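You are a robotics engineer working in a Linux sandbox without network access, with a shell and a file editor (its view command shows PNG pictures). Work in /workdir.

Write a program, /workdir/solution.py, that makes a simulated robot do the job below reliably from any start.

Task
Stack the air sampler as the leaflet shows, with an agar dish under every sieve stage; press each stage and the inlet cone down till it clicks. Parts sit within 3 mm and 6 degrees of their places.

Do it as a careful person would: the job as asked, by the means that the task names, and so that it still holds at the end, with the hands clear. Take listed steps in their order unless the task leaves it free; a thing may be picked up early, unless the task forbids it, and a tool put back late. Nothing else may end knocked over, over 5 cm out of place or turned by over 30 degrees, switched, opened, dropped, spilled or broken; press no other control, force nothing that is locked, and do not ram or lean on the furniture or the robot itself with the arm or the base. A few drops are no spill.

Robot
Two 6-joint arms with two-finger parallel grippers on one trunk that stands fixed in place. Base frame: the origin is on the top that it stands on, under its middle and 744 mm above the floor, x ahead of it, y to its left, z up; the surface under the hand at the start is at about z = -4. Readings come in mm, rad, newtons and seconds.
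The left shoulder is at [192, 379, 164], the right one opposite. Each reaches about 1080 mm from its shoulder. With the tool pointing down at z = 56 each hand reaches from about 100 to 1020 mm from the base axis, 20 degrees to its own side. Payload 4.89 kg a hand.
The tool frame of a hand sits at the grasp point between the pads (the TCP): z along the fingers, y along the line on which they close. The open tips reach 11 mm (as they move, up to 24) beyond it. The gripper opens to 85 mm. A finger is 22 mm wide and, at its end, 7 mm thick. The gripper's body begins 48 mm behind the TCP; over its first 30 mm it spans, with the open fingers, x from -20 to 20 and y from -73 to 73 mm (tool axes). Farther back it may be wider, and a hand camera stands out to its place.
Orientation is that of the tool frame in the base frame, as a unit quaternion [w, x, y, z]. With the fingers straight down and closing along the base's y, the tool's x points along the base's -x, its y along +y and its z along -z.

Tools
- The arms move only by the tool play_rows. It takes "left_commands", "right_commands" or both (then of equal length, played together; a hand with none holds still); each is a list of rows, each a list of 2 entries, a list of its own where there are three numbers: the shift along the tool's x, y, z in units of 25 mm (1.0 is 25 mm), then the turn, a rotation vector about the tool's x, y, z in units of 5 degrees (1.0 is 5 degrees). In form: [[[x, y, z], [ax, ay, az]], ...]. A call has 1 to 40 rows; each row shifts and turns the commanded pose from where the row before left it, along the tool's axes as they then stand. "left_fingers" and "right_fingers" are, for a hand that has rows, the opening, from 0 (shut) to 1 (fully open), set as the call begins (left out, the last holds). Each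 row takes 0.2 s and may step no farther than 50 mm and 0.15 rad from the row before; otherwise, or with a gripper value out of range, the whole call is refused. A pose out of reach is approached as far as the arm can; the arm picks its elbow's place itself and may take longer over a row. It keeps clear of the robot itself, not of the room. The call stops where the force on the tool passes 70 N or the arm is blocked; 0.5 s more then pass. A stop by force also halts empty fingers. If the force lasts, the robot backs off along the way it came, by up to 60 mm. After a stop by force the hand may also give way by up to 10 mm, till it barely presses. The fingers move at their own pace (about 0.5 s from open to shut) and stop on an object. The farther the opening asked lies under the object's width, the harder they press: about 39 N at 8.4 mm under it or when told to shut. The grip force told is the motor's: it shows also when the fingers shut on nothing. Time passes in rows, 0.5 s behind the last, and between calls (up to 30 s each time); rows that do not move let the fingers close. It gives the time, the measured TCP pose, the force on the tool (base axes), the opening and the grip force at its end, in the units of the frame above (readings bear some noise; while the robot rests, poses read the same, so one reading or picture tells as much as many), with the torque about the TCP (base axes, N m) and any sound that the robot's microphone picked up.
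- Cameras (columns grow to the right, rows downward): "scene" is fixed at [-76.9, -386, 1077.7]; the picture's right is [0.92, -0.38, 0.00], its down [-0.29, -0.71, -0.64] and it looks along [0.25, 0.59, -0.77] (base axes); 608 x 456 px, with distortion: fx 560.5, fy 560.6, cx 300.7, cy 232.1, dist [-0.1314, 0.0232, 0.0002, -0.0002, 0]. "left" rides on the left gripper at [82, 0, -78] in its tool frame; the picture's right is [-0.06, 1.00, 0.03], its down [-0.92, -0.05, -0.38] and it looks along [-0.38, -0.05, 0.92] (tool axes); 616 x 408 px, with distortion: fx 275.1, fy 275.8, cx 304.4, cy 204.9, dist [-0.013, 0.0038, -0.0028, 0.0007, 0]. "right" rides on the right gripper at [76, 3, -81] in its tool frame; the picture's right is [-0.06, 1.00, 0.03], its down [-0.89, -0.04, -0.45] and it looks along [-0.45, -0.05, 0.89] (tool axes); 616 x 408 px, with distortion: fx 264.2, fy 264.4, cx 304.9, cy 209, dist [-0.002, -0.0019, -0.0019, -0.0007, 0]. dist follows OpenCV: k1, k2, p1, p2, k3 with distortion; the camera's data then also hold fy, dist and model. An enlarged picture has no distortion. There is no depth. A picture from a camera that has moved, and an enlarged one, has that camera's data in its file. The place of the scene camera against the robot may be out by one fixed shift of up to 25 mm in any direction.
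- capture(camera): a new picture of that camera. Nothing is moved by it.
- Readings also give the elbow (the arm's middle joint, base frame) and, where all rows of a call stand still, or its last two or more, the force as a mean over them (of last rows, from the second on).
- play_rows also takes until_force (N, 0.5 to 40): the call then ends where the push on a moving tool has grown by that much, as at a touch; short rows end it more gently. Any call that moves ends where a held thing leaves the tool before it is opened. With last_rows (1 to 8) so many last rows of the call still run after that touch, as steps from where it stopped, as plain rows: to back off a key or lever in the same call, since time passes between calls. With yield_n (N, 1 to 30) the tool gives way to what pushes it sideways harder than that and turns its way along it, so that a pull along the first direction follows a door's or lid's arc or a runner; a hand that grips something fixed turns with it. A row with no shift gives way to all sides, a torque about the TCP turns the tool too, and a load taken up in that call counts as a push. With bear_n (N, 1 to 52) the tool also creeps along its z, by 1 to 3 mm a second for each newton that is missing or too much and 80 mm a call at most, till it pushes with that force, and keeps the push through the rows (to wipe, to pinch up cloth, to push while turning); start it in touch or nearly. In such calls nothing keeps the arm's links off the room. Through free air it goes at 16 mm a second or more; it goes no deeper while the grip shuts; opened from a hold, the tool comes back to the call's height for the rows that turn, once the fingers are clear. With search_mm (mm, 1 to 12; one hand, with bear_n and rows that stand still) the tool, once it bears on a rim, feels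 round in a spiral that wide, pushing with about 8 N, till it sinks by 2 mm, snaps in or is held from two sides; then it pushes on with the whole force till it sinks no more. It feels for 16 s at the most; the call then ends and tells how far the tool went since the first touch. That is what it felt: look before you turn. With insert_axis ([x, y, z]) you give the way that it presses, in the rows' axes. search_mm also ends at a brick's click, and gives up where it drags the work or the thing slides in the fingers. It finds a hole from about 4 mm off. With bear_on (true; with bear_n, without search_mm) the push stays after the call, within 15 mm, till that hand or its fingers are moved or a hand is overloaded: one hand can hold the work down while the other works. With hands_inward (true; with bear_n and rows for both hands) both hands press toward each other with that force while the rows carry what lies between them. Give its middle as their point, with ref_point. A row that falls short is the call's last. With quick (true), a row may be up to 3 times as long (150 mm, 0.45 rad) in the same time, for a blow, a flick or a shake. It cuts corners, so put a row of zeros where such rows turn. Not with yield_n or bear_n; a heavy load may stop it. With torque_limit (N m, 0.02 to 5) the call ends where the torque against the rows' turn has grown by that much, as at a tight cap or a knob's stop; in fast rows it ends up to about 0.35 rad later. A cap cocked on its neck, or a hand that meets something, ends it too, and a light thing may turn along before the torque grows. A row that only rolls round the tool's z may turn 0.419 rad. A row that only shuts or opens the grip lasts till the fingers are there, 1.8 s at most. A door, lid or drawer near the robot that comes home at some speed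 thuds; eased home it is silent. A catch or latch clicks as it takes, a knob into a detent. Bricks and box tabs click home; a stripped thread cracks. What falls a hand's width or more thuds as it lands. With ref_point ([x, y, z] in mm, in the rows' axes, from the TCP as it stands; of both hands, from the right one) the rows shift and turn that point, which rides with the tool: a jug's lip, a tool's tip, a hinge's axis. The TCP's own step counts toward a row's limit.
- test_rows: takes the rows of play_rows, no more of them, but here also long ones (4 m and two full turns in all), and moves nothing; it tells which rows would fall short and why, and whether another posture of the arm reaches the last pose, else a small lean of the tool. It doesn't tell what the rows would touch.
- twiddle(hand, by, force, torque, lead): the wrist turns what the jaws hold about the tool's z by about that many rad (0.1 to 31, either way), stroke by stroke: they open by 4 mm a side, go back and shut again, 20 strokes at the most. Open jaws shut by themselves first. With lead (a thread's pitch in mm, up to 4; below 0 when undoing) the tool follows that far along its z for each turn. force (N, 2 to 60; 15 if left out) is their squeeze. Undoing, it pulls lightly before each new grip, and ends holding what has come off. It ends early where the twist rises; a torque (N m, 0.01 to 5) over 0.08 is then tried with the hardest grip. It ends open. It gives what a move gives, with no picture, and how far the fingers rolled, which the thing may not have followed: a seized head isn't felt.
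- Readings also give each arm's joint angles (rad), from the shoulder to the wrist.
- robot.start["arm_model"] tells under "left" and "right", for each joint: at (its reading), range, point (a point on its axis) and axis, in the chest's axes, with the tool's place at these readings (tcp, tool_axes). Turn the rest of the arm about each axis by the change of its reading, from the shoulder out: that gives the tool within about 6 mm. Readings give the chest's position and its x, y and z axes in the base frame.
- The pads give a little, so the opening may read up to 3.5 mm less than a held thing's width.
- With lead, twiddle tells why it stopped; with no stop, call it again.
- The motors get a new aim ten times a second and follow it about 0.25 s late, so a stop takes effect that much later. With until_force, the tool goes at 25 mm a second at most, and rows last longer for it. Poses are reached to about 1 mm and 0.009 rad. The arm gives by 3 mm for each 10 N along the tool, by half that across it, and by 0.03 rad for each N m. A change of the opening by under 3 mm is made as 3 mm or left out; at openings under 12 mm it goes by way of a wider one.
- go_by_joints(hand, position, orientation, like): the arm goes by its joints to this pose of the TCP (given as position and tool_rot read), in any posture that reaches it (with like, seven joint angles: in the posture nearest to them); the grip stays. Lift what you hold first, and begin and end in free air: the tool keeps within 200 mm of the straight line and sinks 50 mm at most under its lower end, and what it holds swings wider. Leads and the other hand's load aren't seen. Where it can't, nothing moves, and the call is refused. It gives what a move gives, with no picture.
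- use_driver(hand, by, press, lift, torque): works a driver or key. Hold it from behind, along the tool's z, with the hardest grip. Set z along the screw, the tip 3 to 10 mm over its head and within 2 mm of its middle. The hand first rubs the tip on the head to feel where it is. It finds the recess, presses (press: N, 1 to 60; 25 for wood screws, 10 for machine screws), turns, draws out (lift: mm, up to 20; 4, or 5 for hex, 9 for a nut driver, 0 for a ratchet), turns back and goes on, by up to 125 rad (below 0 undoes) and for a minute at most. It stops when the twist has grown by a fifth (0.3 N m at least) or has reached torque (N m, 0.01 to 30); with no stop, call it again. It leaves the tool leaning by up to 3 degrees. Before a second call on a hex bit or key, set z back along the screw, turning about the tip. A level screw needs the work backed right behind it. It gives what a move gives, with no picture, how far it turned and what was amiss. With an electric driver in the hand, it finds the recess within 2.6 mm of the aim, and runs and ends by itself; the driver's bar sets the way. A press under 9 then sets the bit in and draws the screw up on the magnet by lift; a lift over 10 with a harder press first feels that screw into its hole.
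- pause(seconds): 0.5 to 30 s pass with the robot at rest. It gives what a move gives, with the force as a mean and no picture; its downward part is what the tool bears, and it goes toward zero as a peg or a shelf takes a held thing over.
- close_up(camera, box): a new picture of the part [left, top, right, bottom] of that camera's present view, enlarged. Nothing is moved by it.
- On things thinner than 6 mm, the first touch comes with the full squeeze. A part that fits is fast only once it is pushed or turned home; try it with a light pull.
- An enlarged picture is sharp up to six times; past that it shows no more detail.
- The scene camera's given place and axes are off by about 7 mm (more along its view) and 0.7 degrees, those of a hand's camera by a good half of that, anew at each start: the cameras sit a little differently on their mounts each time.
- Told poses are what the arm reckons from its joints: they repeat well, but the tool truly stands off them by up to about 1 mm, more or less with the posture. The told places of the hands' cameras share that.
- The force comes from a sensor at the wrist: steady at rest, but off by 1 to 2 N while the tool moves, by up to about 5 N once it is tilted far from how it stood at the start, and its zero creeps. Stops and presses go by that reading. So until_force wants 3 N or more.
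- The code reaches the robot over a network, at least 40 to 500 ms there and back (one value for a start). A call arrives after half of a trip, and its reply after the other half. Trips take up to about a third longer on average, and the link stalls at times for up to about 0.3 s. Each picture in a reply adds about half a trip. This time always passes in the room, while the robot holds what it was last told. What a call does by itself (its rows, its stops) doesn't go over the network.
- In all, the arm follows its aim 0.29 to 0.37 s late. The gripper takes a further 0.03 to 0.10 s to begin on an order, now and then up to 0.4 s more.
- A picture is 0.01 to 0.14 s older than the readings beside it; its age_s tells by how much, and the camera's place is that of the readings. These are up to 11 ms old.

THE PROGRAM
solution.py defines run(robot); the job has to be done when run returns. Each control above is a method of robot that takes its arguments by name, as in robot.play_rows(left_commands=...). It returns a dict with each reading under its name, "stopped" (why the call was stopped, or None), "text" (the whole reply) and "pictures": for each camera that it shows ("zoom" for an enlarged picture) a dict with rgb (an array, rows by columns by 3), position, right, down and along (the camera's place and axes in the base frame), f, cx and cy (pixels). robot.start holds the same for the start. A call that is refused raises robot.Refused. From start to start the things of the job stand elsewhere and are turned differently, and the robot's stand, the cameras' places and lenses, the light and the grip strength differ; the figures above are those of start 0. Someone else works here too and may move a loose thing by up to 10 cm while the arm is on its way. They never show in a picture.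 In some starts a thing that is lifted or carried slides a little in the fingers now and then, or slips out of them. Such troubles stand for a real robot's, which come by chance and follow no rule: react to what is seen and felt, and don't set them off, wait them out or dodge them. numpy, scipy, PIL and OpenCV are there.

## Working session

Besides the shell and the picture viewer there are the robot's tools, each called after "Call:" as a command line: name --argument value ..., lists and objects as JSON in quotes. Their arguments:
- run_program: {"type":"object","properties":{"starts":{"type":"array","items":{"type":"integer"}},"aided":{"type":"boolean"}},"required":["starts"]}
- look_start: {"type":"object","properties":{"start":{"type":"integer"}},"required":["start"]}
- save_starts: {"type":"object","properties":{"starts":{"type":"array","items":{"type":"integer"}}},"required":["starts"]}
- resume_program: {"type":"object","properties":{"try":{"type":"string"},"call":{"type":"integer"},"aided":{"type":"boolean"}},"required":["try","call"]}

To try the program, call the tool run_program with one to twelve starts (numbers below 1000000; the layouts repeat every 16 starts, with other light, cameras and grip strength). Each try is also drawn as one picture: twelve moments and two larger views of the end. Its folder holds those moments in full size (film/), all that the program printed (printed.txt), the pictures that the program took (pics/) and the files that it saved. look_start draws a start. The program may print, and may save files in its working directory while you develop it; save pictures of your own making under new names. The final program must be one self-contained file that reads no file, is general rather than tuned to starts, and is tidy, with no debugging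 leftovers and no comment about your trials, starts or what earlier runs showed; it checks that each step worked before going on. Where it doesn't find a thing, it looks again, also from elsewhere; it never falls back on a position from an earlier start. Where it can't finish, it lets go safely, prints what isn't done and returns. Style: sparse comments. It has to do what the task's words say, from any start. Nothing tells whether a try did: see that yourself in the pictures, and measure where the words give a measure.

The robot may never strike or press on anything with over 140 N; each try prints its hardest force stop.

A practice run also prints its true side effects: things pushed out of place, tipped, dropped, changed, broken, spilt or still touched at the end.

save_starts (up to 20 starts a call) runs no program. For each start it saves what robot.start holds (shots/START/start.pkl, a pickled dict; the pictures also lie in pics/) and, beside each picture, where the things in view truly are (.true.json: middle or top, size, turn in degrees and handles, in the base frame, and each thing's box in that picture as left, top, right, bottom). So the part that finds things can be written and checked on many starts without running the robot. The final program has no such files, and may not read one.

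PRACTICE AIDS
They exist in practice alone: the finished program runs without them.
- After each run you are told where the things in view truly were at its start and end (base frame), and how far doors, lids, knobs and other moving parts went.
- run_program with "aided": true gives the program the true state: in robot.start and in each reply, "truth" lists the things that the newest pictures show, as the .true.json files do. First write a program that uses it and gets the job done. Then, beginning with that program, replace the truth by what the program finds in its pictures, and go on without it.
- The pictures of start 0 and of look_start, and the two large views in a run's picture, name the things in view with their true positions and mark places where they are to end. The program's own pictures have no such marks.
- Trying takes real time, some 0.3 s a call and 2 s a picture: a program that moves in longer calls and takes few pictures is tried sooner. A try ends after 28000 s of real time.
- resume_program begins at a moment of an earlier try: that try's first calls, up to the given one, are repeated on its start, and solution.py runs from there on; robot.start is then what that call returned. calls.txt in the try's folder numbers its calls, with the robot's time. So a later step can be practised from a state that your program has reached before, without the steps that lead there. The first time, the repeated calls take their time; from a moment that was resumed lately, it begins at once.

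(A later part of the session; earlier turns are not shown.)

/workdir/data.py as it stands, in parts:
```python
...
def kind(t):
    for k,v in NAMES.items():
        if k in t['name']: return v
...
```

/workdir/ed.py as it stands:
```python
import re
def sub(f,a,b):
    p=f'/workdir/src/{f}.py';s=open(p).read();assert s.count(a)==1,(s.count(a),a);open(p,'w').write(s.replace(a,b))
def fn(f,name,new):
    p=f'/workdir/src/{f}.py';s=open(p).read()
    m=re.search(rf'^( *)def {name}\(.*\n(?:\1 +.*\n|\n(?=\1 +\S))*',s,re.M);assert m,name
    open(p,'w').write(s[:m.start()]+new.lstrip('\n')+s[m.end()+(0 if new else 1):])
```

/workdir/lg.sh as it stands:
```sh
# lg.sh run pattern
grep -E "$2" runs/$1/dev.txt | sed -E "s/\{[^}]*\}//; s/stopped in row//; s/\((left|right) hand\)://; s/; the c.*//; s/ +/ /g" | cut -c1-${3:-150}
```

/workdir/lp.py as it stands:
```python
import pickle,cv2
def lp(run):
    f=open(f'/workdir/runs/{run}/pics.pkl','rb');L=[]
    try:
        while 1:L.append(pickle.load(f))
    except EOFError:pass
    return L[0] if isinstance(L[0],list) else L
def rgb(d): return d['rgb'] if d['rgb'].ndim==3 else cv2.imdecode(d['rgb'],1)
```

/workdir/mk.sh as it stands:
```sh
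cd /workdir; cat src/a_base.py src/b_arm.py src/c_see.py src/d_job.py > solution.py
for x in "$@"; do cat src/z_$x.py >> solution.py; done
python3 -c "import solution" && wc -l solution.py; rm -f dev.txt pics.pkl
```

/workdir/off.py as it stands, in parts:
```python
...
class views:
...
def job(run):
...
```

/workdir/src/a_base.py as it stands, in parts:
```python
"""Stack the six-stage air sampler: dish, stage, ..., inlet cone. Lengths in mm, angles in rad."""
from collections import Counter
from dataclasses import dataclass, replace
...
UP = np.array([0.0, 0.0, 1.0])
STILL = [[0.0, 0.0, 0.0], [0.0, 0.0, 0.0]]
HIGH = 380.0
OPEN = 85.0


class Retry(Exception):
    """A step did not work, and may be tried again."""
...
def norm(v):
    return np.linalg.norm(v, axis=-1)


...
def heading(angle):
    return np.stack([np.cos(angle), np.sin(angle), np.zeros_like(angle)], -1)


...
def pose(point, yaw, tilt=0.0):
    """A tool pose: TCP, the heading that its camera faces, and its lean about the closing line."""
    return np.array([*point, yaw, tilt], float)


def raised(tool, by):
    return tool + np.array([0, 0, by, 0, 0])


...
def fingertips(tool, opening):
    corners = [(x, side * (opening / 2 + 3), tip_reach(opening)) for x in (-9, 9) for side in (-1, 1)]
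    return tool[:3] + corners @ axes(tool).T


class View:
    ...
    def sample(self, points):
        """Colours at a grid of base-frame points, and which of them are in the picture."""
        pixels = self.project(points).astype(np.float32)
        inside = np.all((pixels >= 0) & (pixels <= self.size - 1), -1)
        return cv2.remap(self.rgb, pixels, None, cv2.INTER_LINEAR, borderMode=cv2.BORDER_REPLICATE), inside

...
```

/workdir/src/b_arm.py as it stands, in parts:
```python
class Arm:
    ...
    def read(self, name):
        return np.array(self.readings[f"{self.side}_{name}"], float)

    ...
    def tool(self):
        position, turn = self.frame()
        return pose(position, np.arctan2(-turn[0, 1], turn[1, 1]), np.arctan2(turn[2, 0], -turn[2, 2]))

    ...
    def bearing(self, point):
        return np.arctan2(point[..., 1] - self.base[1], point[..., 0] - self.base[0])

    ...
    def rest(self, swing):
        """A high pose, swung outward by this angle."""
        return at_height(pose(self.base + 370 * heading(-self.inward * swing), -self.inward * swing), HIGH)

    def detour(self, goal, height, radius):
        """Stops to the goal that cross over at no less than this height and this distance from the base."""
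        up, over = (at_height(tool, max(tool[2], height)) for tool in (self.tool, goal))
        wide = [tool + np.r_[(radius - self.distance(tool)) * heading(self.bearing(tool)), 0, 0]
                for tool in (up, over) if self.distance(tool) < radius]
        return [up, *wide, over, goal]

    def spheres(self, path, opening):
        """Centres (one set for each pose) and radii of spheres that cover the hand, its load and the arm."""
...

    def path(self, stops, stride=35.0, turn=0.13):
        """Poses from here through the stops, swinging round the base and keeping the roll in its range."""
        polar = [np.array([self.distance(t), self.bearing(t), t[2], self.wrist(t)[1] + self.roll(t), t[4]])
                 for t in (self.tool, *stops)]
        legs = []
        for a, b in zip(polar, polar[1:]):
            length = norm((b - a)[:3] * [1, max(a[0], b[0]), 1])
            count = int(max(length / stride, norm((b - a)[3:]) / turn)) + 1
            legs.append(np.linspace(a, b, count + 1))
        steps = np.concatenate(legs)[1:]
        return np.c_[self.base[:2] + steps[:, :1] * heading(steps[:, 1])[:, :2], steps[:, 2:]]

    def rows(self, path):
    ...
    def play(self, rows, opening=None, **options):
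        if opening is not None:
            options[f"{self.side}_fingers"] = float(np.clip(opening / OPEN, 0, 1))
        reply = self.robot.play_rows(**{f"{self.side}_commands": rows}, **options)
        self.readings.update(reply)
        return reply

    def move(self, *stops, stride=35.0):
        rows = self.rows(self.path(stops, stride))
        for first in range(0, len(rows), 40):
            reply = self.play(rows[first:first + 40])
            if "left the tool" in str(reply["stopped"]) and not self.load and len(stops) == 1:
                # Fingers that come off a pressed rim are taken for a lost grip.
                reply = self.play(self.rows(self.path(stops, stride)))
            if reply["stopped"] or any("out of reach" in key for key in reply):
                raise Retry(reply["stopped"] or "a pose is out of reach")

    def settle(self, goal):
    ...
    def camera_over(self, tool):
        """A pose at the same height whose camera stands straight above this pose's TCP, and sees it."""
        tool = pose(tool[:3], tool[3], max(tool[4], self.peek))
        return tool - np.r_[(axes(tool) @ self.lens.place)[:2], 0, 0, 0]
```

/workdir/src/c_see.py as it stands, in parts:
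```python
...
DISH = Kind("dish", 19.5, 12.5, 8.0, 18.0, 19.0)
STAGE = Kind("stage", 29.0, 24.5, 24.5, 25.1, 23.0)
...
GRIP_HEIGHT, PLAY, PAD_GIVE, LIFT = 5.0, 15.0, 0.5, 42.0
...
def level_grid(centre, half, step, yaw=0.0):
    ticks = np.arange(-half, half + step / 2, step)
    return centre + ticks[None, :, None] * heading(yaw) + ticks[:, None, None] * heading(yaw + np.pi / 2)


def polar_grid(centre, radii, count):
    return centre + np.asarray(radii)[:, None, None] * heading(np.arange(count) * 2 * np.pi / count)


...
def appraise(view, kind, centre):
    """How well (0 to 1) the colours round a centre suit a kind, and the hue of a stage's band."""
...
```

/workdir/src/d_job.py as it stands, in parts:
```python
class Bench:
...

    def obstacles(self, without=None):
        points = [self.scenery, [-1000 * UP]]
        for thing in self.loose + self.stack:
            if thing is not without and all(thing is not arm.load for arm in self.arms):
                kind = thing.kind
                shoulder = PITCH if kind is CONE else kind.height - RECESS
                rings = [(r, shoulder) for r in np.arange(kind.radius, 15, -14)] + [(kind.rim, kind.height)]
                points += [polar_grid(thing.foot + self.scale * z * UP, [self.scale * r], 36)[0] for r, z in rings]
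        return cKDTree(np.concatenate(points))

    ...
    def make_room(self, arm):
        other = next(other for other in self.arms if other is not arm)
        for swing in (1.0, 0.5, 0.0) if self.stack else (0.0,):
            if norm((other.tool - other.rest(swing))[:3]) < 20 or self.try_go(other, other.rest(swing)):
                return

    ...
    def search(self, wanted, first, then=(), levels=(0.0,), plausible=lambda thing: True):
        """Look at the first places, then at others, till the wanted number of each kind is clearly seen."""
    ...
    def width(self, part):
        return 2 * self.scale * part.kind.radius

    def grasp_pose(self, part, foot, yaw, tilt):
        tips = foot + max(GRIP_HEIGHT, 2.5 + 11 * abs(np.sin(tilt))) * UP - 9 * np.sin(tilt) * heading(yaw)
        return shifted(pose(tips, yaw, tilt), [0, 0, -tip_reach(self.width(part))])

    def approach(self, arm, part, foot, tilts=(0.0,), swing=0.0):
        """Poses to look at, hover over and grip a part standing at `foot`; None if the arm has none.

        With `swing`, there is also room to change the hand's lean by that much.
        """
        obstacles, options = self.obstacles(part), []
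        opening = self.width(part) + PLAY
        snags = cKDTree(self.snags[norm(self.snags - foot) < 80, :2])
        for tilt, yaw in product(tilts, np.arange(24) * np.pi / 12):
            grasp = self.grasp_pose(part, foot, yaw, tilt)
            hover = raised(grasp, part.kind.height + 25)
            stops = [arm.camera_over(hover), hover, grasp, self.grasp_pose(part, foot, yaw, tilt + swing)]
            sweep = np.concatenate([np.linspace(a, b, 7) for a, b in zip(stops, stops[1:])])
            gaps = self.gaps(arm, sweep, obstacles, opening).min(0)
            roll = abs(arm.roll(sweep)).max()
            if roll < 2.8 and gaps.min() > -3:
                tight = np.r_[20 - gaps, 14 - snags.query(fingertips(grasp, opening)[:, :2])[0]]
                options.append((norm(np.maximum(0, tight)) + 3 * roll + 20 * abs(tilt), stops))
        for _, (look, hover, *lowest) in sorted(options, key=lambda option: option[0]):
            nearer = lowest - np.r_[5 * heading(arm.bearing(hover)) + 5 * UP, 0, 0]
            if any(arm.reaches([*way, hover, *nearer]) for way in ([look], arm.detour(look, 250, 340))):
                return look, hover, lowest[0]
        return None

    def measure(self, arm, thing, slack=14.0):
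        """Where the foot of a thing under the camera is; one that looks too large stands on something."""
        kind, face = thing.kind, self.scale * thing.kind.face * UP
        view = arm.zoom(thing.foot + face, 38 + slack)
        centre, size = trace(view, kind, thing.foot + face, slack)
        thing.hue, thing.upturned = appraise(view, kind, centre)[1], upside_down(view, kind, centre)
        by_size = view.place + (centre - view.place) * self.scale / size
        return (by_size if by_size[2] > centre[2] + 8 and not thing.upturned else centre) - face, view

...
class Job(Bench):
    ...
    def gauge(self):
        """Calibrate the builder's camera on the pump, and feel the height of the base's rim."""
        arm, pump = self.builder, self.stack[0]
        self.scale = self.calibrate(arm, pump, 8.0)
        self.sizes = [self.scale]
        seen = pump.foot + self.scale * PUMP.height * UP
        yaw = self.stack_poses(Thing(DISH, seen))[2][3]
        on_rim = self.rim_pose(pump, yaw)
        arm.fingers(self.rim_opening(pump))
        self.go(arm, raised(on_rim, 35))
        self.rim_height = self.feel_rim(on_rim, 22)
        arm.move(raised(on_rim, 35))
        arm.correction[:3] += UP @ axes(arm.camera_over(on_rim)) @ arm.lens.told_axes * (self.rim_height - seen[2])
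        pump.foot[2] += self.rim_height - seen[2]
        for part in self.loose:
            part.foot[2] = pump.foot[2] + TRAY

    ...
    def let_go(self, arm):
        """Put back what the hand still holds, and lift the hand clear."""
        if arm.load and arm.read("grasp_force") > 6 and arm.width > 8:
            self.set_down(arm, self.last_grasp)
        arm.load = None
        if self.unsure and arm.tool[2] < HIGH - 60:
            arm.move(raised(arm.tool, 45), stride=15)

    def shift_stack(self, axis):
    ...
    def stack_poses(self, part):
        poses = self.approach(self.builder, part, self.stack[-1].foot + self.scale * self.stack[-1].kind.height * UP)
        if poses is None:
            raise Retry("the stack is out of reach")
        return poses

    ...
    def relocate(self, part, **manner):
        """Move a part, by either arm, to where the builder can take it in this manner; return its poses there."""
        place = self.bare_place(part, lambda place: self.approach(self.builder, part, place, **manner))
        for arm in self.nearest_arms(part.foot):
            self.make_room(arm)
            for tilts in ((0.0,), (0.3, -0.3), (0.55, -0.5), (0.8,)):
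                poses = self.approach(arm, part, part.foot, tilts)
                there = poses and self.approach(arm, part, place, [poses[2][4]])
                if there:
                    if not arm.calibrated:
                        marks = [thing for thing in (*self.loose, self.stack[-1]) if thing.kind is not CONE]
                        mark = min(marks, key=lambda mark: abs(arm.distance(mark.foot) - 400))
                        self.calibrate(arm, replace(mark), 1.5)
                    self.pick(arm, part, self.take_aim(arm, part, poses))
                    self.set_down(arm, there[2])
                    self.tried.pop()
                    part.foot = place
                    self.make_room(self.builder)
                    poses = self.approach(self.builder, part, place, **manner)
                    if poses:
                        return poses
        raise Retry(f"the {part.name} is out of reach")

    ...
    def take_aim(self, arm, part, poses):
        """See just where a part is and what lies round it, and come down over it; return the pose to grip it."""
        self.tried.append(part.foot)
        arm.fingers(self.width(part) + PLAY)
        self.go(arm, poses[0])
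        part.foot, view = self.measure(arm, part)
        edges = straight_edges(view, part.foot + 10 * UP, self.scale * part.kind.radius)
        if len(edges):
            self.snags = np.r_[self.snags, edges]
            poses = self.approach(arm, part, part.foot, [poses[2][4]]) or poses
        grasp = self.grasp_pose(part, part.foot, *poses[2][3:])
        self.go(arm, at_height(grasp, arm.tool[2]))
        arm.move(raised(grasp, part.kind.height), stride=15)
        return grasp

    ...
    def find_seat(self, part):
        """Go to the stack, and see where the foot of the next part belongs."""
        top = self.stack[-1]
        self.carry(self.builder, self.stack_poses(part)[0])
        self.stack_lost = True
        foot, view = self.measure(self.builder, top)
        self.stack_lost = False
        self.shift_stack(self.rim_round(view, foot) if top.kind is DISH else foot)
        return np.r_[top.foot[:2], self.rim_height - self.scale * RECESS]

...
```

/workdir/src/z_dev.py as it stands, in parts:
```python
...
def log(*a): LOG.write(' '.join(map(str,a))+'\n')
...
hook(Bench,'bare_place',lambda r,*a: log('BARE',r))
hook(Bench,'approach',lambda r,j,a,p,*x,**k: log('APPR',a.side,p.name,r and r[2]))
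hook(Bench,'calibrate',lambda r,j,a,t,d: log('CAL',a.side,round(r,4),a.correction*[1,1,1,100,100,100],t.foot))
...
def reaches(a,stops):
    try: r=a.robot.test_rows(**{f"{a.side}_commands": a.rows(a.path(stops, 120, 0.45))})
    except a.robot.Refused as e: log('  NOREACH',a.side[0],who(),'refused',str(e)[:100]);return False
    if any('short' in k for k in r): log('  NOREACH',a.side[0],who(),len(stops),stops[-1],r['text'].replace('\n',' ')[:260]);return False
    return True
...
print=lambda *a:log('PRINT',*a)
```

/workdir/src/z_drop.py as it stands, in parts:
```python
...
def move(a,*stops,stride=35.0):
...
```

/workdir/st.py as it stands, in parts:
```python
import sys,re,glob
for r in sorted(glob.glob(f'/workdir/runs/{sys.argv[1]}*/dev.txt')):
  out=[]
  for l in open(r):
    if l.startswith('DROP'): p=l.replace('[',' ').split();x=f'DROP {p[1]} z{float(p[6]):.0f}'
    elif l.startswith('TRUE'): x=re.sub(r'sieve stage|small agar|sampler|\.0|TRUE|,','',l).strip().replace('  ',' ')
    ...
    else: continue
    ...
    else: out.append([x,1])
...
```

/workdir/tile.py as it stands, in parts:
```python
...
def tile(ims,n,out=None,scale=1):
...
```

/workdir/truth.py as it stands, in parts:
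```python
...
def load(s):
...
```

Call:
run_program --starts '[1,8,14,15,102]' --aided true

```text
start 1: the program ran to its end; ended at 1566 s after 1185 calls; force stops 0; side effects: none; picture: runs/024_start1/film.png
truly, at the start (base frame, mm): small agar dish middle [237.0, 140.0, 10.0], turned 151.0 degrees; small agar dish middle [238.0, 41.0, 10.0], turned -85.0 degrees; small agar dish middle [297.0, 162.0, 10.0], turned -134.0 degrees; small agar dish middle [308.0, 30.0, 10.0], turned -59.0 degrees; small agar dish middle [364.0, 165.0, 10.0], turned -112.0 degrees; small agar dish middle [360.0, 48.0, 10.0], turned -149.0 degrees; purple sieve stage middle [451.0, 681.0, 16.0], turned 176.0 degrees; blue sieve stage middle [289.0, 786.0, 16.0], turned 89.0 degrees; green sieve stage middle [359.0, 665.0, 16.0], turned 174.0 degrees; yellow sieve stage middle [372.0, 777.0, 16.0], turned 95.0 degrees; orange sieve stage middle [445.0, 779.0, 16.0], turned 9.0 degrees; red sieve stage middle [231.0, 665.0, 16.0], turned -16.0 degrees; inlet cone middle [430.0, 113.0, 32.0], turned -115.0 degrees; blue plug middle [545.0, -108.0, 7.0], turned 178.0 degrees; yellow plug middle [578.0, -109.0, 7.0], turned 178.0 degrees; agar tray middle [331.0, 102.0, 7.0], turned -85.0 degrees
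truly, at the end (base frame, mm): small agar dish middle [383.0, 417.0, 145.0], turned -149.0 degrees; small agar dish middle [360.0, 48.0, 10.0], turned -149.0 degrees; purple sieve stage middle [383.0, 417.0, 70.0], turned -168.0 degrees; blue sieve stage middle [383.0, 417.0, 91.0], turned 38.0 degrees; green sieve stage middle [383.0, 417.0, 111.0], turned 143.0 degrees; yellow sieve stage middle [383.0, 417.0, 131.0], turned 64.0 degrees; orange sieve stage middle [500.0, 337.0, 29.0], turned 5.0 degrees; red sieve stage middle [231.0, 665.0, 16.0], turned -16.0 degrees; inlet cone middle [430.0, 113.0, 32.0], turned -115.0 degrees; sampler leaflet middle [642.0, 367.0, 133.0], turned -89.0 degrees

start 8: the program ran to its end; ended at 1500 s after 1310 calls; force stops 0; side effects: none; picture: runs/024_start8/film.png
truly, at the start (base frame, mm): small agar dish middle [191.0, 181.0, 6.0], turned 44.0 degrees; small agar dish middle [175.0, 67.0, 6.0], turned -155.0 degrees; small agar dish middle [259.0, 128.0, 6.0], turned 175.0 degrees; small agar dish middle [241.0, 37.0, 6.0], turned 31.0 degrees; small agar dish middle [339.0, 121.0, 6.0], turned -59.0 degrees; small agar dish middle [321.0, 22.0, 6.0], turned -112.0 degrees; purple sieve stage middle [253.0, 782.0, 12.0], turned 83.0 degrees; blue sieve stage middle [204.0, 693.0, 12.0], turned 120.0 degrees; green sieve stage middle [293.0, 671.0, 12.0], turned 180.0 degrees; yellow sieve stage middle [397.0, 629.0, 12.0], turned -59.0 degrees; orange sieve stage middle [546.0, 733.0, 8.0], turned 156.0 degrees; red sieve stage middle [333.0, 744.0, 12.0], turned 118.0 degrees; inlet cone middle [397.0, 77.0, 27.0], turned 82.0 degrees; teal t-shirt middle [568.0, 990.0, 46.0],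 its own corners (two of the hem, then the upper outer ends) [[407.0, 959.0, 44.0], [415.0, 1051.0, 45.0], [522.0, 1095.0, 45.0], [504.0, 895.0, 45.0]], the middle of its top edge [386.0, 1006.0, 37.0], 28% lying open; folded teal t-shirt middle [554.0, 988.0, 26.0], turned 86.0 degrees; sieve tray middle [328.0, 705.0, 4.0], turned -102.0 degrees
truly, at the end (base frame, mm): small agar dish middle [372.0, 311.0, 15.0], turned -157.0 degrees; small agar dish middle [399.0, 331.0, 15.0], turned 116.0 degrees; small agar dish middle [350.0, 67.0, 6.0], turned -109.0 degrees; purple sieve stage middle [330.0, 387.0, 64.0], turned 8.0 degrees; blue sieve stage middle [330.0, 387.0, 83.0], turned 0.0 degrees; green sieve stage middle [330.0, 387.0, 102.0], turned 126.0 degrees; yellow sieve stage middle [397.0, 629.0, 12.0], turned -59.0 degrees; orange sieve stage middle [546.0, 733.0, 8.0], turned 156.0 degrees; red sieve stage middle [333.0, 744.0, 12.0], turned 118.0 degrees; inlet cone middle [397.0, 77.0, 27.0], turned 82.0 degrees; air sampler pump middle [330.0, 387.0, 26.0], turned -120.0 degrees; fermenter controller middle [336.0, -511.0, 63.0], turned 86.0 degrees; sampler leaflet middle [603.0, 397.0, 123.0], turned -90.0 degrees; blue plug middle [416.0, -728.0, 4.0], turned 175.0 degrees; yellow plug middle [449.0, -731.0, 4.0], turned 175.0 degrees; red plug middle [479.0, -734.0, 4.0], turned 175.0 degrees

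start 14: the program ran to its end; ended at 1330 s after 1040 calls; force stops 0; side effects: none; picture: runs/024_start14/film.png
truly, at the start (base frame, mm): small agar dish middle [203.0, -190.0, 6.0], turned -135.0 degrees; small agar dish middle [196.0, -285.0, 6.0], turned -26.0 degrees; small agar dish middle [268.0, -183.0, 6.0], turned -25.0 degrees; small agar dish middle [294.0, -274.0, 6.0], turned -48.0 degrees; small agar dish middle [383.0, -192.0, 6.0], turned -88.0 degrees; small agar dish middle [383.0, -307.0, 6.0], turned -51.0 degrees; purple sieve stage middle [240.0, 317.0, 11.0], turned 128.0 degrees; blue sieve stage middle [392.0, 321.0, 11.0], turned 137.0 degrees; green sieve stage middle [297.0, 410.0, 11.0], turned 146.0 degrees; yellow sieve stage middle [220.0, 384.0, 11.0], turned -141.0 degrees; orange sieve stage middle [313.0, 344.0, 11.0], turned -97.0 degrees; red sieve stage middle [407.0, 410.0, 11.0], turned 14.0 degrees; inlet cone middle [428.0, -240.0, 25.0], turned -157.0 degrees; sampler leaflet middle [622.0, 137.0, 120.0], turned -89.0 degrees; air sampler pump middle [377.0, 88.0, 25.0], turned -76.0 degrees; yellow plug middle [608.0, -410.0, 3.0], turned -176.0 degrees
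truly, at the end (base frame, mm): small agar dish middle [196.0, -285.0, 6.0], turned -26.0 degrees; small agar dish middle [294.0, -274.0, 6.0], turned -48.0 degrees; small agar dish middle [377.0, 87.0, 94.0], turned -143.0 degrees; small agar dish middle [383.0, -307.0, 6.0], turned -51.0 degrees; purple sieve stage middle [377.0, 87.0, 62.0], turned -147.0 degrees; blue sieve stage middle [377.0, 87.0, 81.0], turned 167.0 degrees; green sieve stage middle [377.0, 87.0, 99.0], turned 131.0 degrees; yellow sieve stage middle [220.0, 384.0, 11.0], turned -141.0 degrees; orange sieve stage middle [313.0, 344.0, 11.0], turned -97.0 degrees; red sieve stage middle [407.0, 410.0, 11.0], turned 14.0 degrees; inlet cone middle [428.0, -240.0, 25.0], turned -157.0 degrees; agar tray middle [318.0, -239.0, 2.0], turned -83.0 degrees; blue plug middle [575.0, -412.0, 3.0], turned -176.0 degrees; yellow plug middle [608.0, -410.0, 3.0], turned -176.0 degrees; red plug middle [641.0, -408.0, 3.0], turned -176.0 degrees; bench fermenter middle [567.0, -563.0, 77.0], turned 109.0 degrees

start 15: the program ran to its end; ended at 1233 s after 1500 calls; force stops 0; side effects: none; picture: runs/024_start15/film.png
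truly, at the start (base frame, mm): small agar dish middle [204.0, -421.0, 8.0], turned 171.0 degrees; small agar dish middle [199.0, -517.0, 8.0], turned 37.0 degrees; small agar dish middle [269.0, -403.0, 8.0], turned 81.0 degrees; small agar dish middle [320.0, -508.0, 8.0], turned -27.0 degrees; small agar dish middle [380.0, -392.0, 8.0], turned -5.0 degrees; small agar dish middle [404.0, -495.0, 8.0], turned 14.0 degrees; purple sieve stage middle [219.0, 271.0, 14.0], turned 84.0 degrees; blue sieve stage middle [193.0, 178.0, 14.0], turned -48.0 degrees; green sieve stage middle [321.0, 217.0, 14.0], turned -166.0 degrees; yellow sieve stage middle [420.0, 175.0, 14.0], turned -110.0 degrees; orange sieve stage middle [315.0, 134.0, 14.0], turned -157.0 degrees; red sieve stage middle [439.0, 109.0, 14.0], turned 58.0 degrees; inlet cone middle [442.0, -437.0, 29.0], turned 8.0 degrees; sampler leaflet middle [625.0, -87.0, 129.0], turned -83.0 degrees; air sampler pump middle [352.0, -129.0, 29.0], turned -92.0 degrees; sieve tray middle [320.0, 193.0, 4.0], turned -104.0 degrees
truly, at the end (base frame, mm): small agar dish middle [352.0, -129.0, 160.0], turned -73.0 degrees; small agar dish middle [353.0, -129.0, 101.0], turned 44.0 degrees; small agar dish middle [353.0, -128.0, 81.0], turned 78.0 degrees; small agar dish middle [353.0, -128.0, 61.0], turned 148.0 degrees; purple sieve stage middle [352.0, -129.0, 67.0], turned 98.0 degrees; blue sieve stage middle [352.0, -129.0, 87.0], turned -33.0 degrees; green sieve stage middle [352.0, -129.0, 107.0], turned 165.0 degrees; yellow sieve stage middle [352.0, -129.0, 126.0], turned -155.0 degrees; orange sieve stage middle [352.0, -129.0, 146.0], turned 174.0 degrees; red sieve stage middle [352.0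, -129.0, 166.0], turned 16.0 degrees; inlet cone middle [352.0, -129.0, 201.0], turned 35.0 degrees; air sampler pump middle [352.0, -129.0, 29.0], turned -92.0 degrees; sampler leaflet middle [625.0, -87.0, 129.0], turned -83.0 degrees

start 102: the program ran to its end; ended at 1043 s after 676 calls; force stops 0; side effects: none; picture: runs/024_start102/film.png
truly, at the start (base frame, mm): small agar dish middle [131.0, 187.0, 8.0], turned -28.0 degrees; small agar dish middle [129.0, 73.0, 8.0], turned -119.0 degrees; small agar dish middle [213.0, 188.0, 8.0], turned -167.0 degrees; small agar dish middle [235.0, 54.0, 8.0], turned -85.0 degrees; small agar dish middle [309.0, 186.0, 8.0], turned -104.0 degrees; small agar dish middle [299.0, 86.0, 8.0], turned -9.0 degrees; purple sieve stage middle [243.0, 770.0, 13.0], turned -40.0 degrees; blue sieve stage middle [321.0, 746.0, 13.0], turned 150.0 degrees; green sieve stage middle [253.0, 650.0, 13.0], turned -75.0 degrees; yellow sieve stage middle [364.0, 683.0, 13.0], turned -124.0 degrees; orange sieve stage middle [152.0, 747.0, 13.0], turned -37.0 degrees; red sieve stage middle [149.0, 623.0, 13.0], turned -13.0 degrees; inlet cone middle [352.0, 114.0, 27.0], turned 28.0 degrees; teal t-shirt middle [430.0, 1039.0, 47.0], its own corners (two of the hem, then the upper outer ends) [[276.0, 985.0, 45.0], [270.0, 1076.0, 46.0], [369.0, 1136.0, 47.0], [381.0, 935.0, 46.0]], the middle of its top edge [247.0, 1028.0, 38.0], 28% lying open; folded teal t-shirt middle [416.0, 1034.0, 27.0], turned 95.0 degrees; blue plug middle [496.0, -84.0, 5.0], turned -177.0 degrees
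truly, at the end (base frame, mm): small agar dish middle [131.0, 187.0, 8.0], turned -28.0 degrees; small agar dish middle [129.0, 73.0, 8.0], turned -119.0 degrees; small agar dish middle [213.0, 188.0, 8.0], turned -167.0 degrees; small agar dish middle [382.0, 306.0, 3.0], turned -42.0 degrees; small agar dish middle [309.0, 186.0, 8.0], turned -104.0 degrees; purple sieve stage middle [401.0, 557.0, 24.0], turned -45.0 degrees; blue sieve stage middle [321.0, 746.0, 13.0], turned 150.0 degrees; green sieve stage middle [253.0, 650.0, 13.0], turned -75.0 degrees; yellow sieve stage middle [364.0, 683.0, 13.0], turned -124.0 degrees; orange sieve stage middle [152.0, 747.0, 13.0], turned -37.0 degrees; red sieve stage middle [149.0, 623.0, 13.0], turned -13.0 degrees; inlet cone middle [352.0, 114.0, 27.0], turned 28.0 degrees; sampler leaflet middle [572.0, 340.0, 120.0], turned -90.0 degrees
```

```bash
cd /workdir && python3 st.py 024
```

```text
== 1 leaflet (642 367 133) 0 | dish is not where it was. | dish is not home. | dish (386 421 67) 10 | DROP purple z70 | DROP blue z70 | blue (385 685 30) 31 | stage is not where it was. x2 | no green is to be seen. | DROP dish z158 | DROP yellow z70 | DROP orange z226 | DROP orange z109 | orange (500 337 29) 90 | no orange is to be seen. x10 | Stopped, as a step keeps failing. Not stacke
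== 102 leaflet (572 340 120) 0 | DROP dish z108 | held thing left tool | DROP purple z138 | purple (408 483 9) 180 | stage is not gripped squarely. | purple (403 557 9) 180 | stage is not gripped squarely. | purple (465 602 9) 180 | stage is not gripped squarely. x2 | purple (436 583 9) 180 | stage is not gripped squarely. x2 | purple (401 557 24) 90 | no purple is to be seen. x4 | Stopped, as a step keeps failing. Not stacke
== 14 leaflet (622 137 120) 0 | DROP dish z107 | DROP purple z117 | purple (342 108 63) 25 | stage is not gripped squarely. | purple (340 106 63) 25 | DROP purple z136 | purple (492 72 7) 180 | leaflet (623 138 120) 0 | purple (490 -19 7) 180 | leaflet (625 137 120) 0 | stage is not where it was. | leaflet (626 138 120) 0 | a stage lay upside down. | DROP purple z136 x2 | DROP dish z68 | DROP dish z124 | there is no clear way. | a pose is out of reach. x11 | Stopped, as a step keeps failing. Not stacke | The left hand could not withdraw: a pose is 
== 15 leaflet (625 -87 129) 0 | DROP dish z109 | DROP dish z70 | DROP dish z214 | dish is not where it was. x2 | held thing left tool x4 | inlet cone (482 -327 34) 25 | cone is not where it was. | cone is not gripped squarely. | inlet cone (496 -322 32) 16 | The sampler is stacked.
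== 8 leaflet (603 397 123) 0 | DROP dish z130 | DROP dish z118 | dish (407 343 15) 90 | DROP green z67 | green (362 565 19) 27 | stage is not gripped squarely. | green (363 560 18) 23 | stage is not home. | green (336 391 103) 10 | DROP dish z70 | dish is not gripped squarely. | DROP dish z98 | dish is not gripped squarely. x2 | DROP dish z179 | dish (372 311 15) 76 | dish (399 331 15) 59 | something else is where dish was. | dish is not gripped squarely. x3 | something else is where dish was. | dish is not gripped squarely. | Stopped, as a step keeps failing. Not stacke
```

```bash
cd /workdir && grep -m1 -B9 -A4 "no clear way" runs/024_start14/dev.txt | grep -v TRACE | sed -E 's/ +/ /g' | cut -c1-250 | awk '!/NOREACH/||n++<2'; grep -B60 -m1 "no clear way" runs/024_start14/dev.txt | grep -E "^  [0-9]" | tail -3| sed -E 's/ +/ /g' | cut -c1-150; echo; sh lg.sh 024_start102 "fingers<grip.* [1-9][0-9]\.[0-9] *$|MEAS purple|FLOOR purple|quarter" 110 | tail -24; echo; sh lg.sh 024_start1 "MEAS|HOLD|ROUND|put_on" 120 | head -12
```

```text
 NOREACH l route<go<take_aim 3 [ 292.98 -273.74 65.4 5.24 0. ] left hand would fall short: row 1, 2, 3, 4, 5, 6, 7 (row 1: the arm would meet the other arm; short by 82.0 mm and 0.0 rad; another posture of the arm reaches the last pose)
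 NOREACH l route<go<take_aim 3 [ 292.98 -273.74 65.4 5.24 0. ] left hand would fall short: row 1, 2, 3, 4, 5, 6, 7 (row 1: the arm would meet the other arm; short by 107.0 mm and 0.0 rad; another posture of the arm reaches the last pose)
PRINT Trouble: there is no clear way.
 1314 l move<move<let_go 4 [ 329.1 -331.9 68.6 -1.05 0.11] F [ 1. 0.6 -0.6] w 51.6 0.1 
PRINT Trouble: a pose is out of reach.
 1315 l move<move<let_go 4 [ 329.1 -331.9 68.5 -1.05 0.11] F [ 1. 0.6 -1.1] w 51.6 0.0 
PRINT Trouble: a pose is out of reach.
 1288 l fingers<take_aim 2 [376.1 86.6 162.6 -0.52 0. ] F [ 1.1 0.4 -0.2] w 51.6 0.0 
 1292 l move<move<go 14 [ 329.5 -331.7 65.4 -1.05 0.11] F [0.9 0.5 0.1] w 51.6 0.0 

MEAS purple [362.6 558.75 19.66] 
FLOOR purple 19.66 -0.34
MEAS purple [363.12 558.38 2.22] UPTURNED
MEAS purple [363.15 558.4 2.22] UPTURNED
FLOOR purple -2.13 -4.24
 610 l fingers<grip<pick 2 [363. 558.4 23.5 1.31 0. ] F [ 0.4 0.4 -0.8] w 53.7 45.5 
MEAS purple [437.87 585.08 19.66] 
FLOOR purple 18.54 -1.04
MEAS purple [436.54 582.52 2.22] UPTURNED
MEAS purple [436.51 582.29 2.22] UPTURNED
FLOOR purple -1.98 -4.14
 696 l fingers<grip<pick 2 [435.9 582.7 23.7 1.04 0. ] F [-0.3 0.3 -0.1] w 52.5 45.2 
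MEAS purple [509.75 611.45 19.78] 
FLOOR purple 19.78 0.24
MEAS purple [508.97 610.04 2.22] UPTURNED
MEAS purple [509.08 609.76 2.22] UPTURNED
FLOOR purple -1.72 -4.24
 782 l fingers<grip<pick 2 [508.5 609.3 23.5 1.05 -0. ] F [-0.2 0.5 -0.2] w 52.8 45.2 
MEAS purple [386.67 543.17 -1.78] UPTURNED
FLOOR purple -1.78 -0.2
 820 l fingers<grip<pick 2 [393.9 549.8 19.5 0.79 1.1 ] F [-0.7 -1.6 -0.7] w 52.5 45.2 
 834 l feel<quarter_turn<turn_over 26 [394.5 550.1 58.3 0.79 -0.47] F [0.4 0.7 1. ] w 52.5 45.5 
 836 l fingers<quarter_turn<turn_over 2 [394.5 550.1 58.3 0.79 -0.47] F [0.4 0.8 1.2] w 60.9 0.0 
 841 l fingers<grip<turn_over 2 [409.1 564.9 55. 0.79 1.1 ] F [-0.9 -1.4 3.7] w 46.8 16.4 

MEAS dish [238.44 41.17 3.41] 
HOLD [-0.64 -0. 27.56]
MEAS pump [382.87 417.43 -0.59] 
 155 l move<move<put_on 4 [382.5 416.9 127.4 0.52 0. ] F [ 1.2 0.6 -0.1] w 38.8 20.2 
 159 l feel<lower<put_on 8 [382.7 417.1 85.6 0.52 -0. ] F [ 1.4 -0.1 0.9] w 38.8 19.7 8 touch
 161 l fingers<put_on 2 [382.7 417.1 85.6 0.52 -0. ] F [1. 0.1 0.2] w 54.8 0.1 
 162 l move<move<put_on 3 [382.2 416.9 109.9 0.52 -0. ] F [ 0.8 -0.2 -1. ] w 54.8 0.0 
MEAS dish [386.68 420.66 57.84] 
MEAS dish [386.57 420.85 62.42] 
MEAS dish [386.58 420.65 62.42] 
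HOLD [-0.03 0. 27.18]
MEAS pump [382.47 417.44 -0.59] 
```

```bash
cd /workdir && cat > t8.py <<'E'
exec(open('off.py').read())
j=job('024_start14');a,b=j.arms
L=open('runs/024_start14/dev.txt').read().split('no clear way')[0].split('\n')
P=[np.array(l.split('[')[1].split(']')[0].split(),float) for l in L if re.match(r'  \d+ r',l)][-1];print(P,b.rest(1.))
c2,r2=b.spheres(P[None],70)
for t in([329.5,-331.7,65.4,-1.05,.11],[329.5,-331.7,100,-1.05,.11],[293,-273.7,65,-1.05,0]):
    c,r=a.spheres(np.array([t]),52);g=norm(c[0][:,None]-c2[0])-r[:,None]-r2;print(g.min(),np.unravel_index(g.argmin(),g.shape))
O=pickle.load(open('t3.pkl','rb'));S=[];ims=[]
def feat(v,c):
    l=np.log(v.sample(polar_grid(c,np.arange(4,22.6,.5),96))[0]+10);g=l.mean(-1);ring=l[31]
    d=abs(g[4:]-2*g[2:-2]+g[:-4]);return np.median(norm(ring-ring.mean(1,keepdims=True))),np.median(d,1).max(),np.percentile(d,95)
for r in sorted(glob.glob('runs/01[78]_*/dev.txt')+glob.glob('runs/02[234]_*/dev.txt')):
    run=r[5:-8];t=open(r).read();V=views(run);s=float(re.search(r'CAL \w+ ([\d.]+)',t)[1])
    for m in re.finditer(r'TRACE (\d+) stage \[.*?\] \[(.*?)\] (\S+).*\nMEAS (\w+)',t):
        c=np.array(m[2].split(),float);v=V[int(m[1])];f=feat(v,c);S.append((*np.round(f,2),round(float(m[3])/s,2),run[1:3]+run[9:]))
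        if run=='024_start102' and len(ims)<8 and f[1]<.15:ims.append((1.5*v.sample(level_grid(c,32,.4))[0][:,:,::-1]).clip(0,255).astype(np.uint8).copy())
S.sort(key=lambda s:s[1]);print(' '.join(f'{s[0]},{s[1]},{s[3]},{s[4]}' for s in S[:52]));tile(ims,8,'v/a.png',1)
E
python3 t8.py
```

```text
[ 260.7  -730.9   377.7    -1.      0.01] [ 260.01 -731.24  380.     -1.      0.  ]
4.8616579669756845 (18, 51)
-3.105514134057003 (18, 51)
-7.115167177296243 (25, 48)
0.46000000834465027,0.07000000029802322,1.16,2312 0.2800000011920929,0.07000000029802322,1.14,2312 0.20000000298023224,0.07999999821186066,1.16,24102 0.46000000834465027,0.09000000357627869,1.16,2312 0.3499999940395355,0.10000000149011612,0.83,221 0.20000000298023224,0.10000000149011612,1.16,24102 0.46000000834465027,0.10999999940395355,1.16,2312 0.1899999976158142,0.10999999940395355,1.15,24102 0.18000000715255737,0.11999999731779099,0.88,221 0.25,0.11999999731779099,1.15,24102 0.20999999344348907,0.12999999523162842,1.13,22102 0.18000000715255737,0.12999999523162842,1.16,24102 0.029999999329447746,0.1599999964237213,0.88,223 0.029999999329447746,0.1599999964237213,0.94,223 0.20000000298023224,0.1599999964237213,0.94,2414 0.23000000417232513,0.17000000178813934,1.15,24102 0.029999999329447746,0.18000000715255737,0.87,223 0.27000001072883606,0.18000000715255737,1.04,24102 0.27000001072883606,0.18000000715255737,1.04,24102 0.029999999329447746,0.1899999976158142,0.87,223 0.3199999928474426,0.1899999976158142,1.15,2312 0.23000000417232513,0.1899999976158142,1.12,24102 0.4099999964237213,0.1899999976158142,1.11,2414 0.25999999046325684,0.20000000298023224,0.86,221 0.28999999165534973,0.20999999344348907,1.15,2312 0.25999999046325684,0.20999999344348907,1.13,24102 0.4000000059604645,0.2199999988079071,1.13,22102 0.029999999329447746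,0.2199999988079071,0.89,223 0.27000001072883606,0.2199999988079071,1.04,24102 0.2800000011920929,0.2199999988079071,1.13,24102 0.3700000047683716,0.2199999988079071,1.11,2414 0.4000000059604645,0.23000000417232513,1.12,22102 0.23000000417232513,0.23000000417232513,1.13,24102 0.2800000011920929,0.23999999463558197,1.12,24102 0.029999999329447746,0.25,0.93,223 0.029999999329447746,0.25999999046325684,0.94,223 0.029999999329447746,0.25999999046325684,0.97,223 0.10000000149011612,0.25999999046325684,1.07,228 0.05999999865889549,0.27000001072883606,0.99,225 0.10999999940395355,0.27000001072883606,0.96,228 0.03999999910593033,0.27000001072883606,0.95,2414 0.3199999928474426,0.27000001072883606,1.12,2414 0.10000000149011612,0.27000001072883606,1.01,248 0.09000000357627869,0.27000001072883606,0.98,248 0.029999999329447746,0.2800000011920929,0.95,223 0.05999999865889549,0.2800000011920929,1.01,225 0.029999999329447746,0.28999999165534973,1.05,1710 0.41999998688697815,0.28999999165534973,1.12,22102 0.10000000149011612,0.28999999165534973,0.98,248 0.05999999865889549,0.30000001192092896,1.0,225 0.05999999865889549,0.30000001192092896,1.0,225 0.10000000149011612,0.30000001192092896,1.02,248
```

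View /workdir/v/a.png

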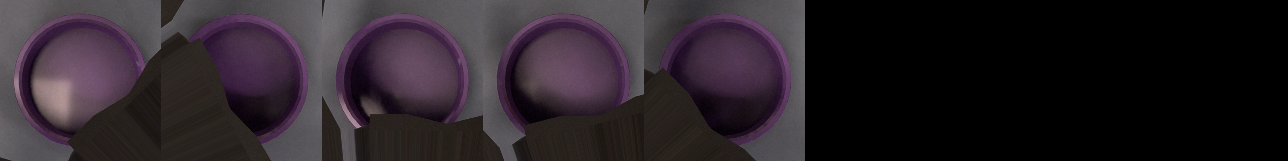

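```bash
cd /workdir && python3 - <<'E'
from ed import *
fn('d_job','approach','''
    def approach(self, arm, part, foot, tilts=(0.0,), swing=0.0):
        """Poses to look at, hover over and grip a part standing at `foot`; None if the arm has none.

        With `swing`, there is also room to change the hand's lean by that much.
        """
        obstacles, options = self.obstacles(part), []
        opening = self.width(part) + PLAY
        snags = cKDTree(self.snags[norm(self.snags - foot) < 80, :2])
        for tilt, yaw in product(tilts, np.arange(24) * np.pi / 12):
            grasp = self.grasp_pose(part, foot, yaw, tilt)
            hover = raised(grasp, part.kind.height + 25)
            look = arm.camera_over(pose(hover[:3], yaw, tilt + swing / 2))
            stops = [look, hover, grasp, self.grasp_pose(part, foot, yaw, tilt + swing)]
            sweep = np.concatenate([np.linspace(a, b, 7) for a, b in zip(stops, stops[1:])])
            gaps = self.gaps(arm, sweep, obstacles, opening).min(0)
            roll = abs(arm.roll(sweep)).max()
            if roll < 2.8 and gaps.min() > (6 if swing else -3):
                tight = np.r_[20 - gaps, 20 - arm.gaps_to(self.other(arm), sweep, opening),
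                              14 - snags.query(fingertips(grasp, opening)[:, :2])[0]]
                options.append((norm(np.maximum(0, tight)) + 3 * roll + 20 * abs(tilt), stops))
        for _, (look, hover, *lowest) in sorted(options, key=lambda option: option[0]):
            nearer = lowest - np.r_[5 * heading(arm.bearing(hover)) + 5 * UP, 0, 0]
            if any(arm.reaches([*way, hover, *nearer]) for way in ([look], arm.detour(look, 250, 340))):
                return Poses(look, lowest[0])
        return None
''')
sub('d_job','"""Poses to look at, hover over and grip','"""Poses to look at and to grip')
sub('d_job','''    def obstacles(self''','''    def other(self, arm):
        return next(each for each in self.arms if each is not arm)

    def obstacles(self''')
sub('d_job',"other = next(other for other in self.arms if other is not arm)","other = self.other(arm)")
sub('a_base',"from collections import Counter","from collections import Counter, namedtuple")
sub('a_base',"OPEN = 85.0\n",'OPEN = 85.0\n\nPoses = namedtuple("Poses", "look grasp")\n')
s=open('src/d_job.py').read()
for a,b in(("poses[2]","poses.grasp"),("poses[0]","poses.look"),("there[2]","there.grasp"),("stack_poses(part)[0]","stack_poses(part).look"),("seen))[2][3]","seen)).grasp[3]")):
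    assert a in s,a;s=s.replace(a,b)
open('src/d_job.py','w').write(s)
sub('z_dev','r and r[2]','r and r[1]')
sub('b_arm','''    def path(self''','''    def gaps_to(self, other, path, opening):
        """How near each sphere of this arm comes to the other arm."""
        (centres, radii), (theirs, their_radii) = self.spheres(path, opening), other.spheres(other.tool[None], OPEN)
        return (norm(centres[:, :, None] - theirs) - their_radii).min((0, 2)) - radii

    def path(self''')
sub('b_arm','''        self.readings.update(reply)
        return reply
''','''        self.readings.update(reply)
        if not reply["stopped"] and any("out of reach" in key for key in reply):
            raise Retry("a pose is out of reach")
        return reply
''')
sub('b_arm','''            if reply["stopped"] or any("out of reach" in key for key in reply):
                raise Retry(reply["stopped"] or "a pose is out of reach")
''','''            if reply["stopped"]:
                raise Retry(reply["stopped"])

    def back_off(self):
        for inward in (0, 15, 45):
            goal = raised(self.tool, 45) - np.r_[inward * heading(self.bearing(self.tool)), 0, 0]
            if self.reaches([goal]):
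                self.move(goal, stride=15)
                return
''')
sub('b_arm','''if not reply["stopped"] and any(''','''if not reply["stopped"] and rows[0] is not STILL and any(''')
sub('d_job',"            arm.move(raised(arm.tool, 45), stride=15)\n","            arm.back_off()\n")
sub('d_job',"        if len(edges):\n","        if len(edges) and abs(poses.grasp[4]) < 1:\n")
fn('c_see','upside_down','''
def upside_down(view, kind, centre, size):
    """From below, a dish is pale; a stage shows its band's colour in place of bare metal, and another edge."""
    ring = np.log(view.sample(polar_grid(centre, [0.78 * kind.edge], 48))[0][0] + 10)
    if kind is DISH:
        return np.percentile(ring[:, 0] - ring[:, 1], 90) < 0.45
    return kind is STAGE and abs(size - 1) > 0.06 and np.median(norm(ring - ring.mean(1, keepdims=True))) > 0.16
''')
sub('d_job',"        thing.hue, thing.upturned = appraise(view, kind, centre)[1], upside_down(view, kind, centre)\n","        thing.hue = appraise(view, kind, centre)[1]\n        thing.upturned = upside_down(view, kind, centre, size / self.scale)\n")
E
sh mk.sh dev; python3 t7.py 2>&1 | tail -3 | cut -c1-900
```

```text
1236 solution.py
    im=(LOC['colours'][...,::-1]*1.3).clip(0,255).astype(np.uint8).copy();im[...,1][LOC['bare']]+=50
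        ~~~^^^^^^^^^^^
KeyError: 'colours'
```

```bash
cd /workdir && sed -i '/if side is STAGE:/,$d' t7.py && python3 t7.py 2>&1 | tail -3 | cut -c1-900; sh mk.sh dev
```

```text
1 d 8 607 | 1 s 3 591 | 10 d 12 286 | 10 s 7 NONE | 11 d 4 392 | 11 s 4 538 | 13 d 3 522 | 13 s 5 299 | 3 d 2 362 | 3 s 2 530 | 4 d 19 NONE | 4 s 3 510 | 5 d 3 292 | 5 s 4 612 | 8 d 8 539 | 8 s 8 627 | 101 d 3 288 | 101 s 4 620 | 102 d 11 549 | 102 s 7 466 | 105 d 5 305 | 105 s 5 410 | 106 d 15 481 | 106 s 11 383 | 108 d 7 454 | 108 s 4 635 | 110 d 9 727 | 110 s 5 300 | 111 d 5 459 | 111 s 8 344 | 114 d 7 512 | 114 s 2 523 | 14 d 8 544 | 14 s 5 299 | 6 d 13 550 | 6 s 7 457 | 
1236 solution.py
```

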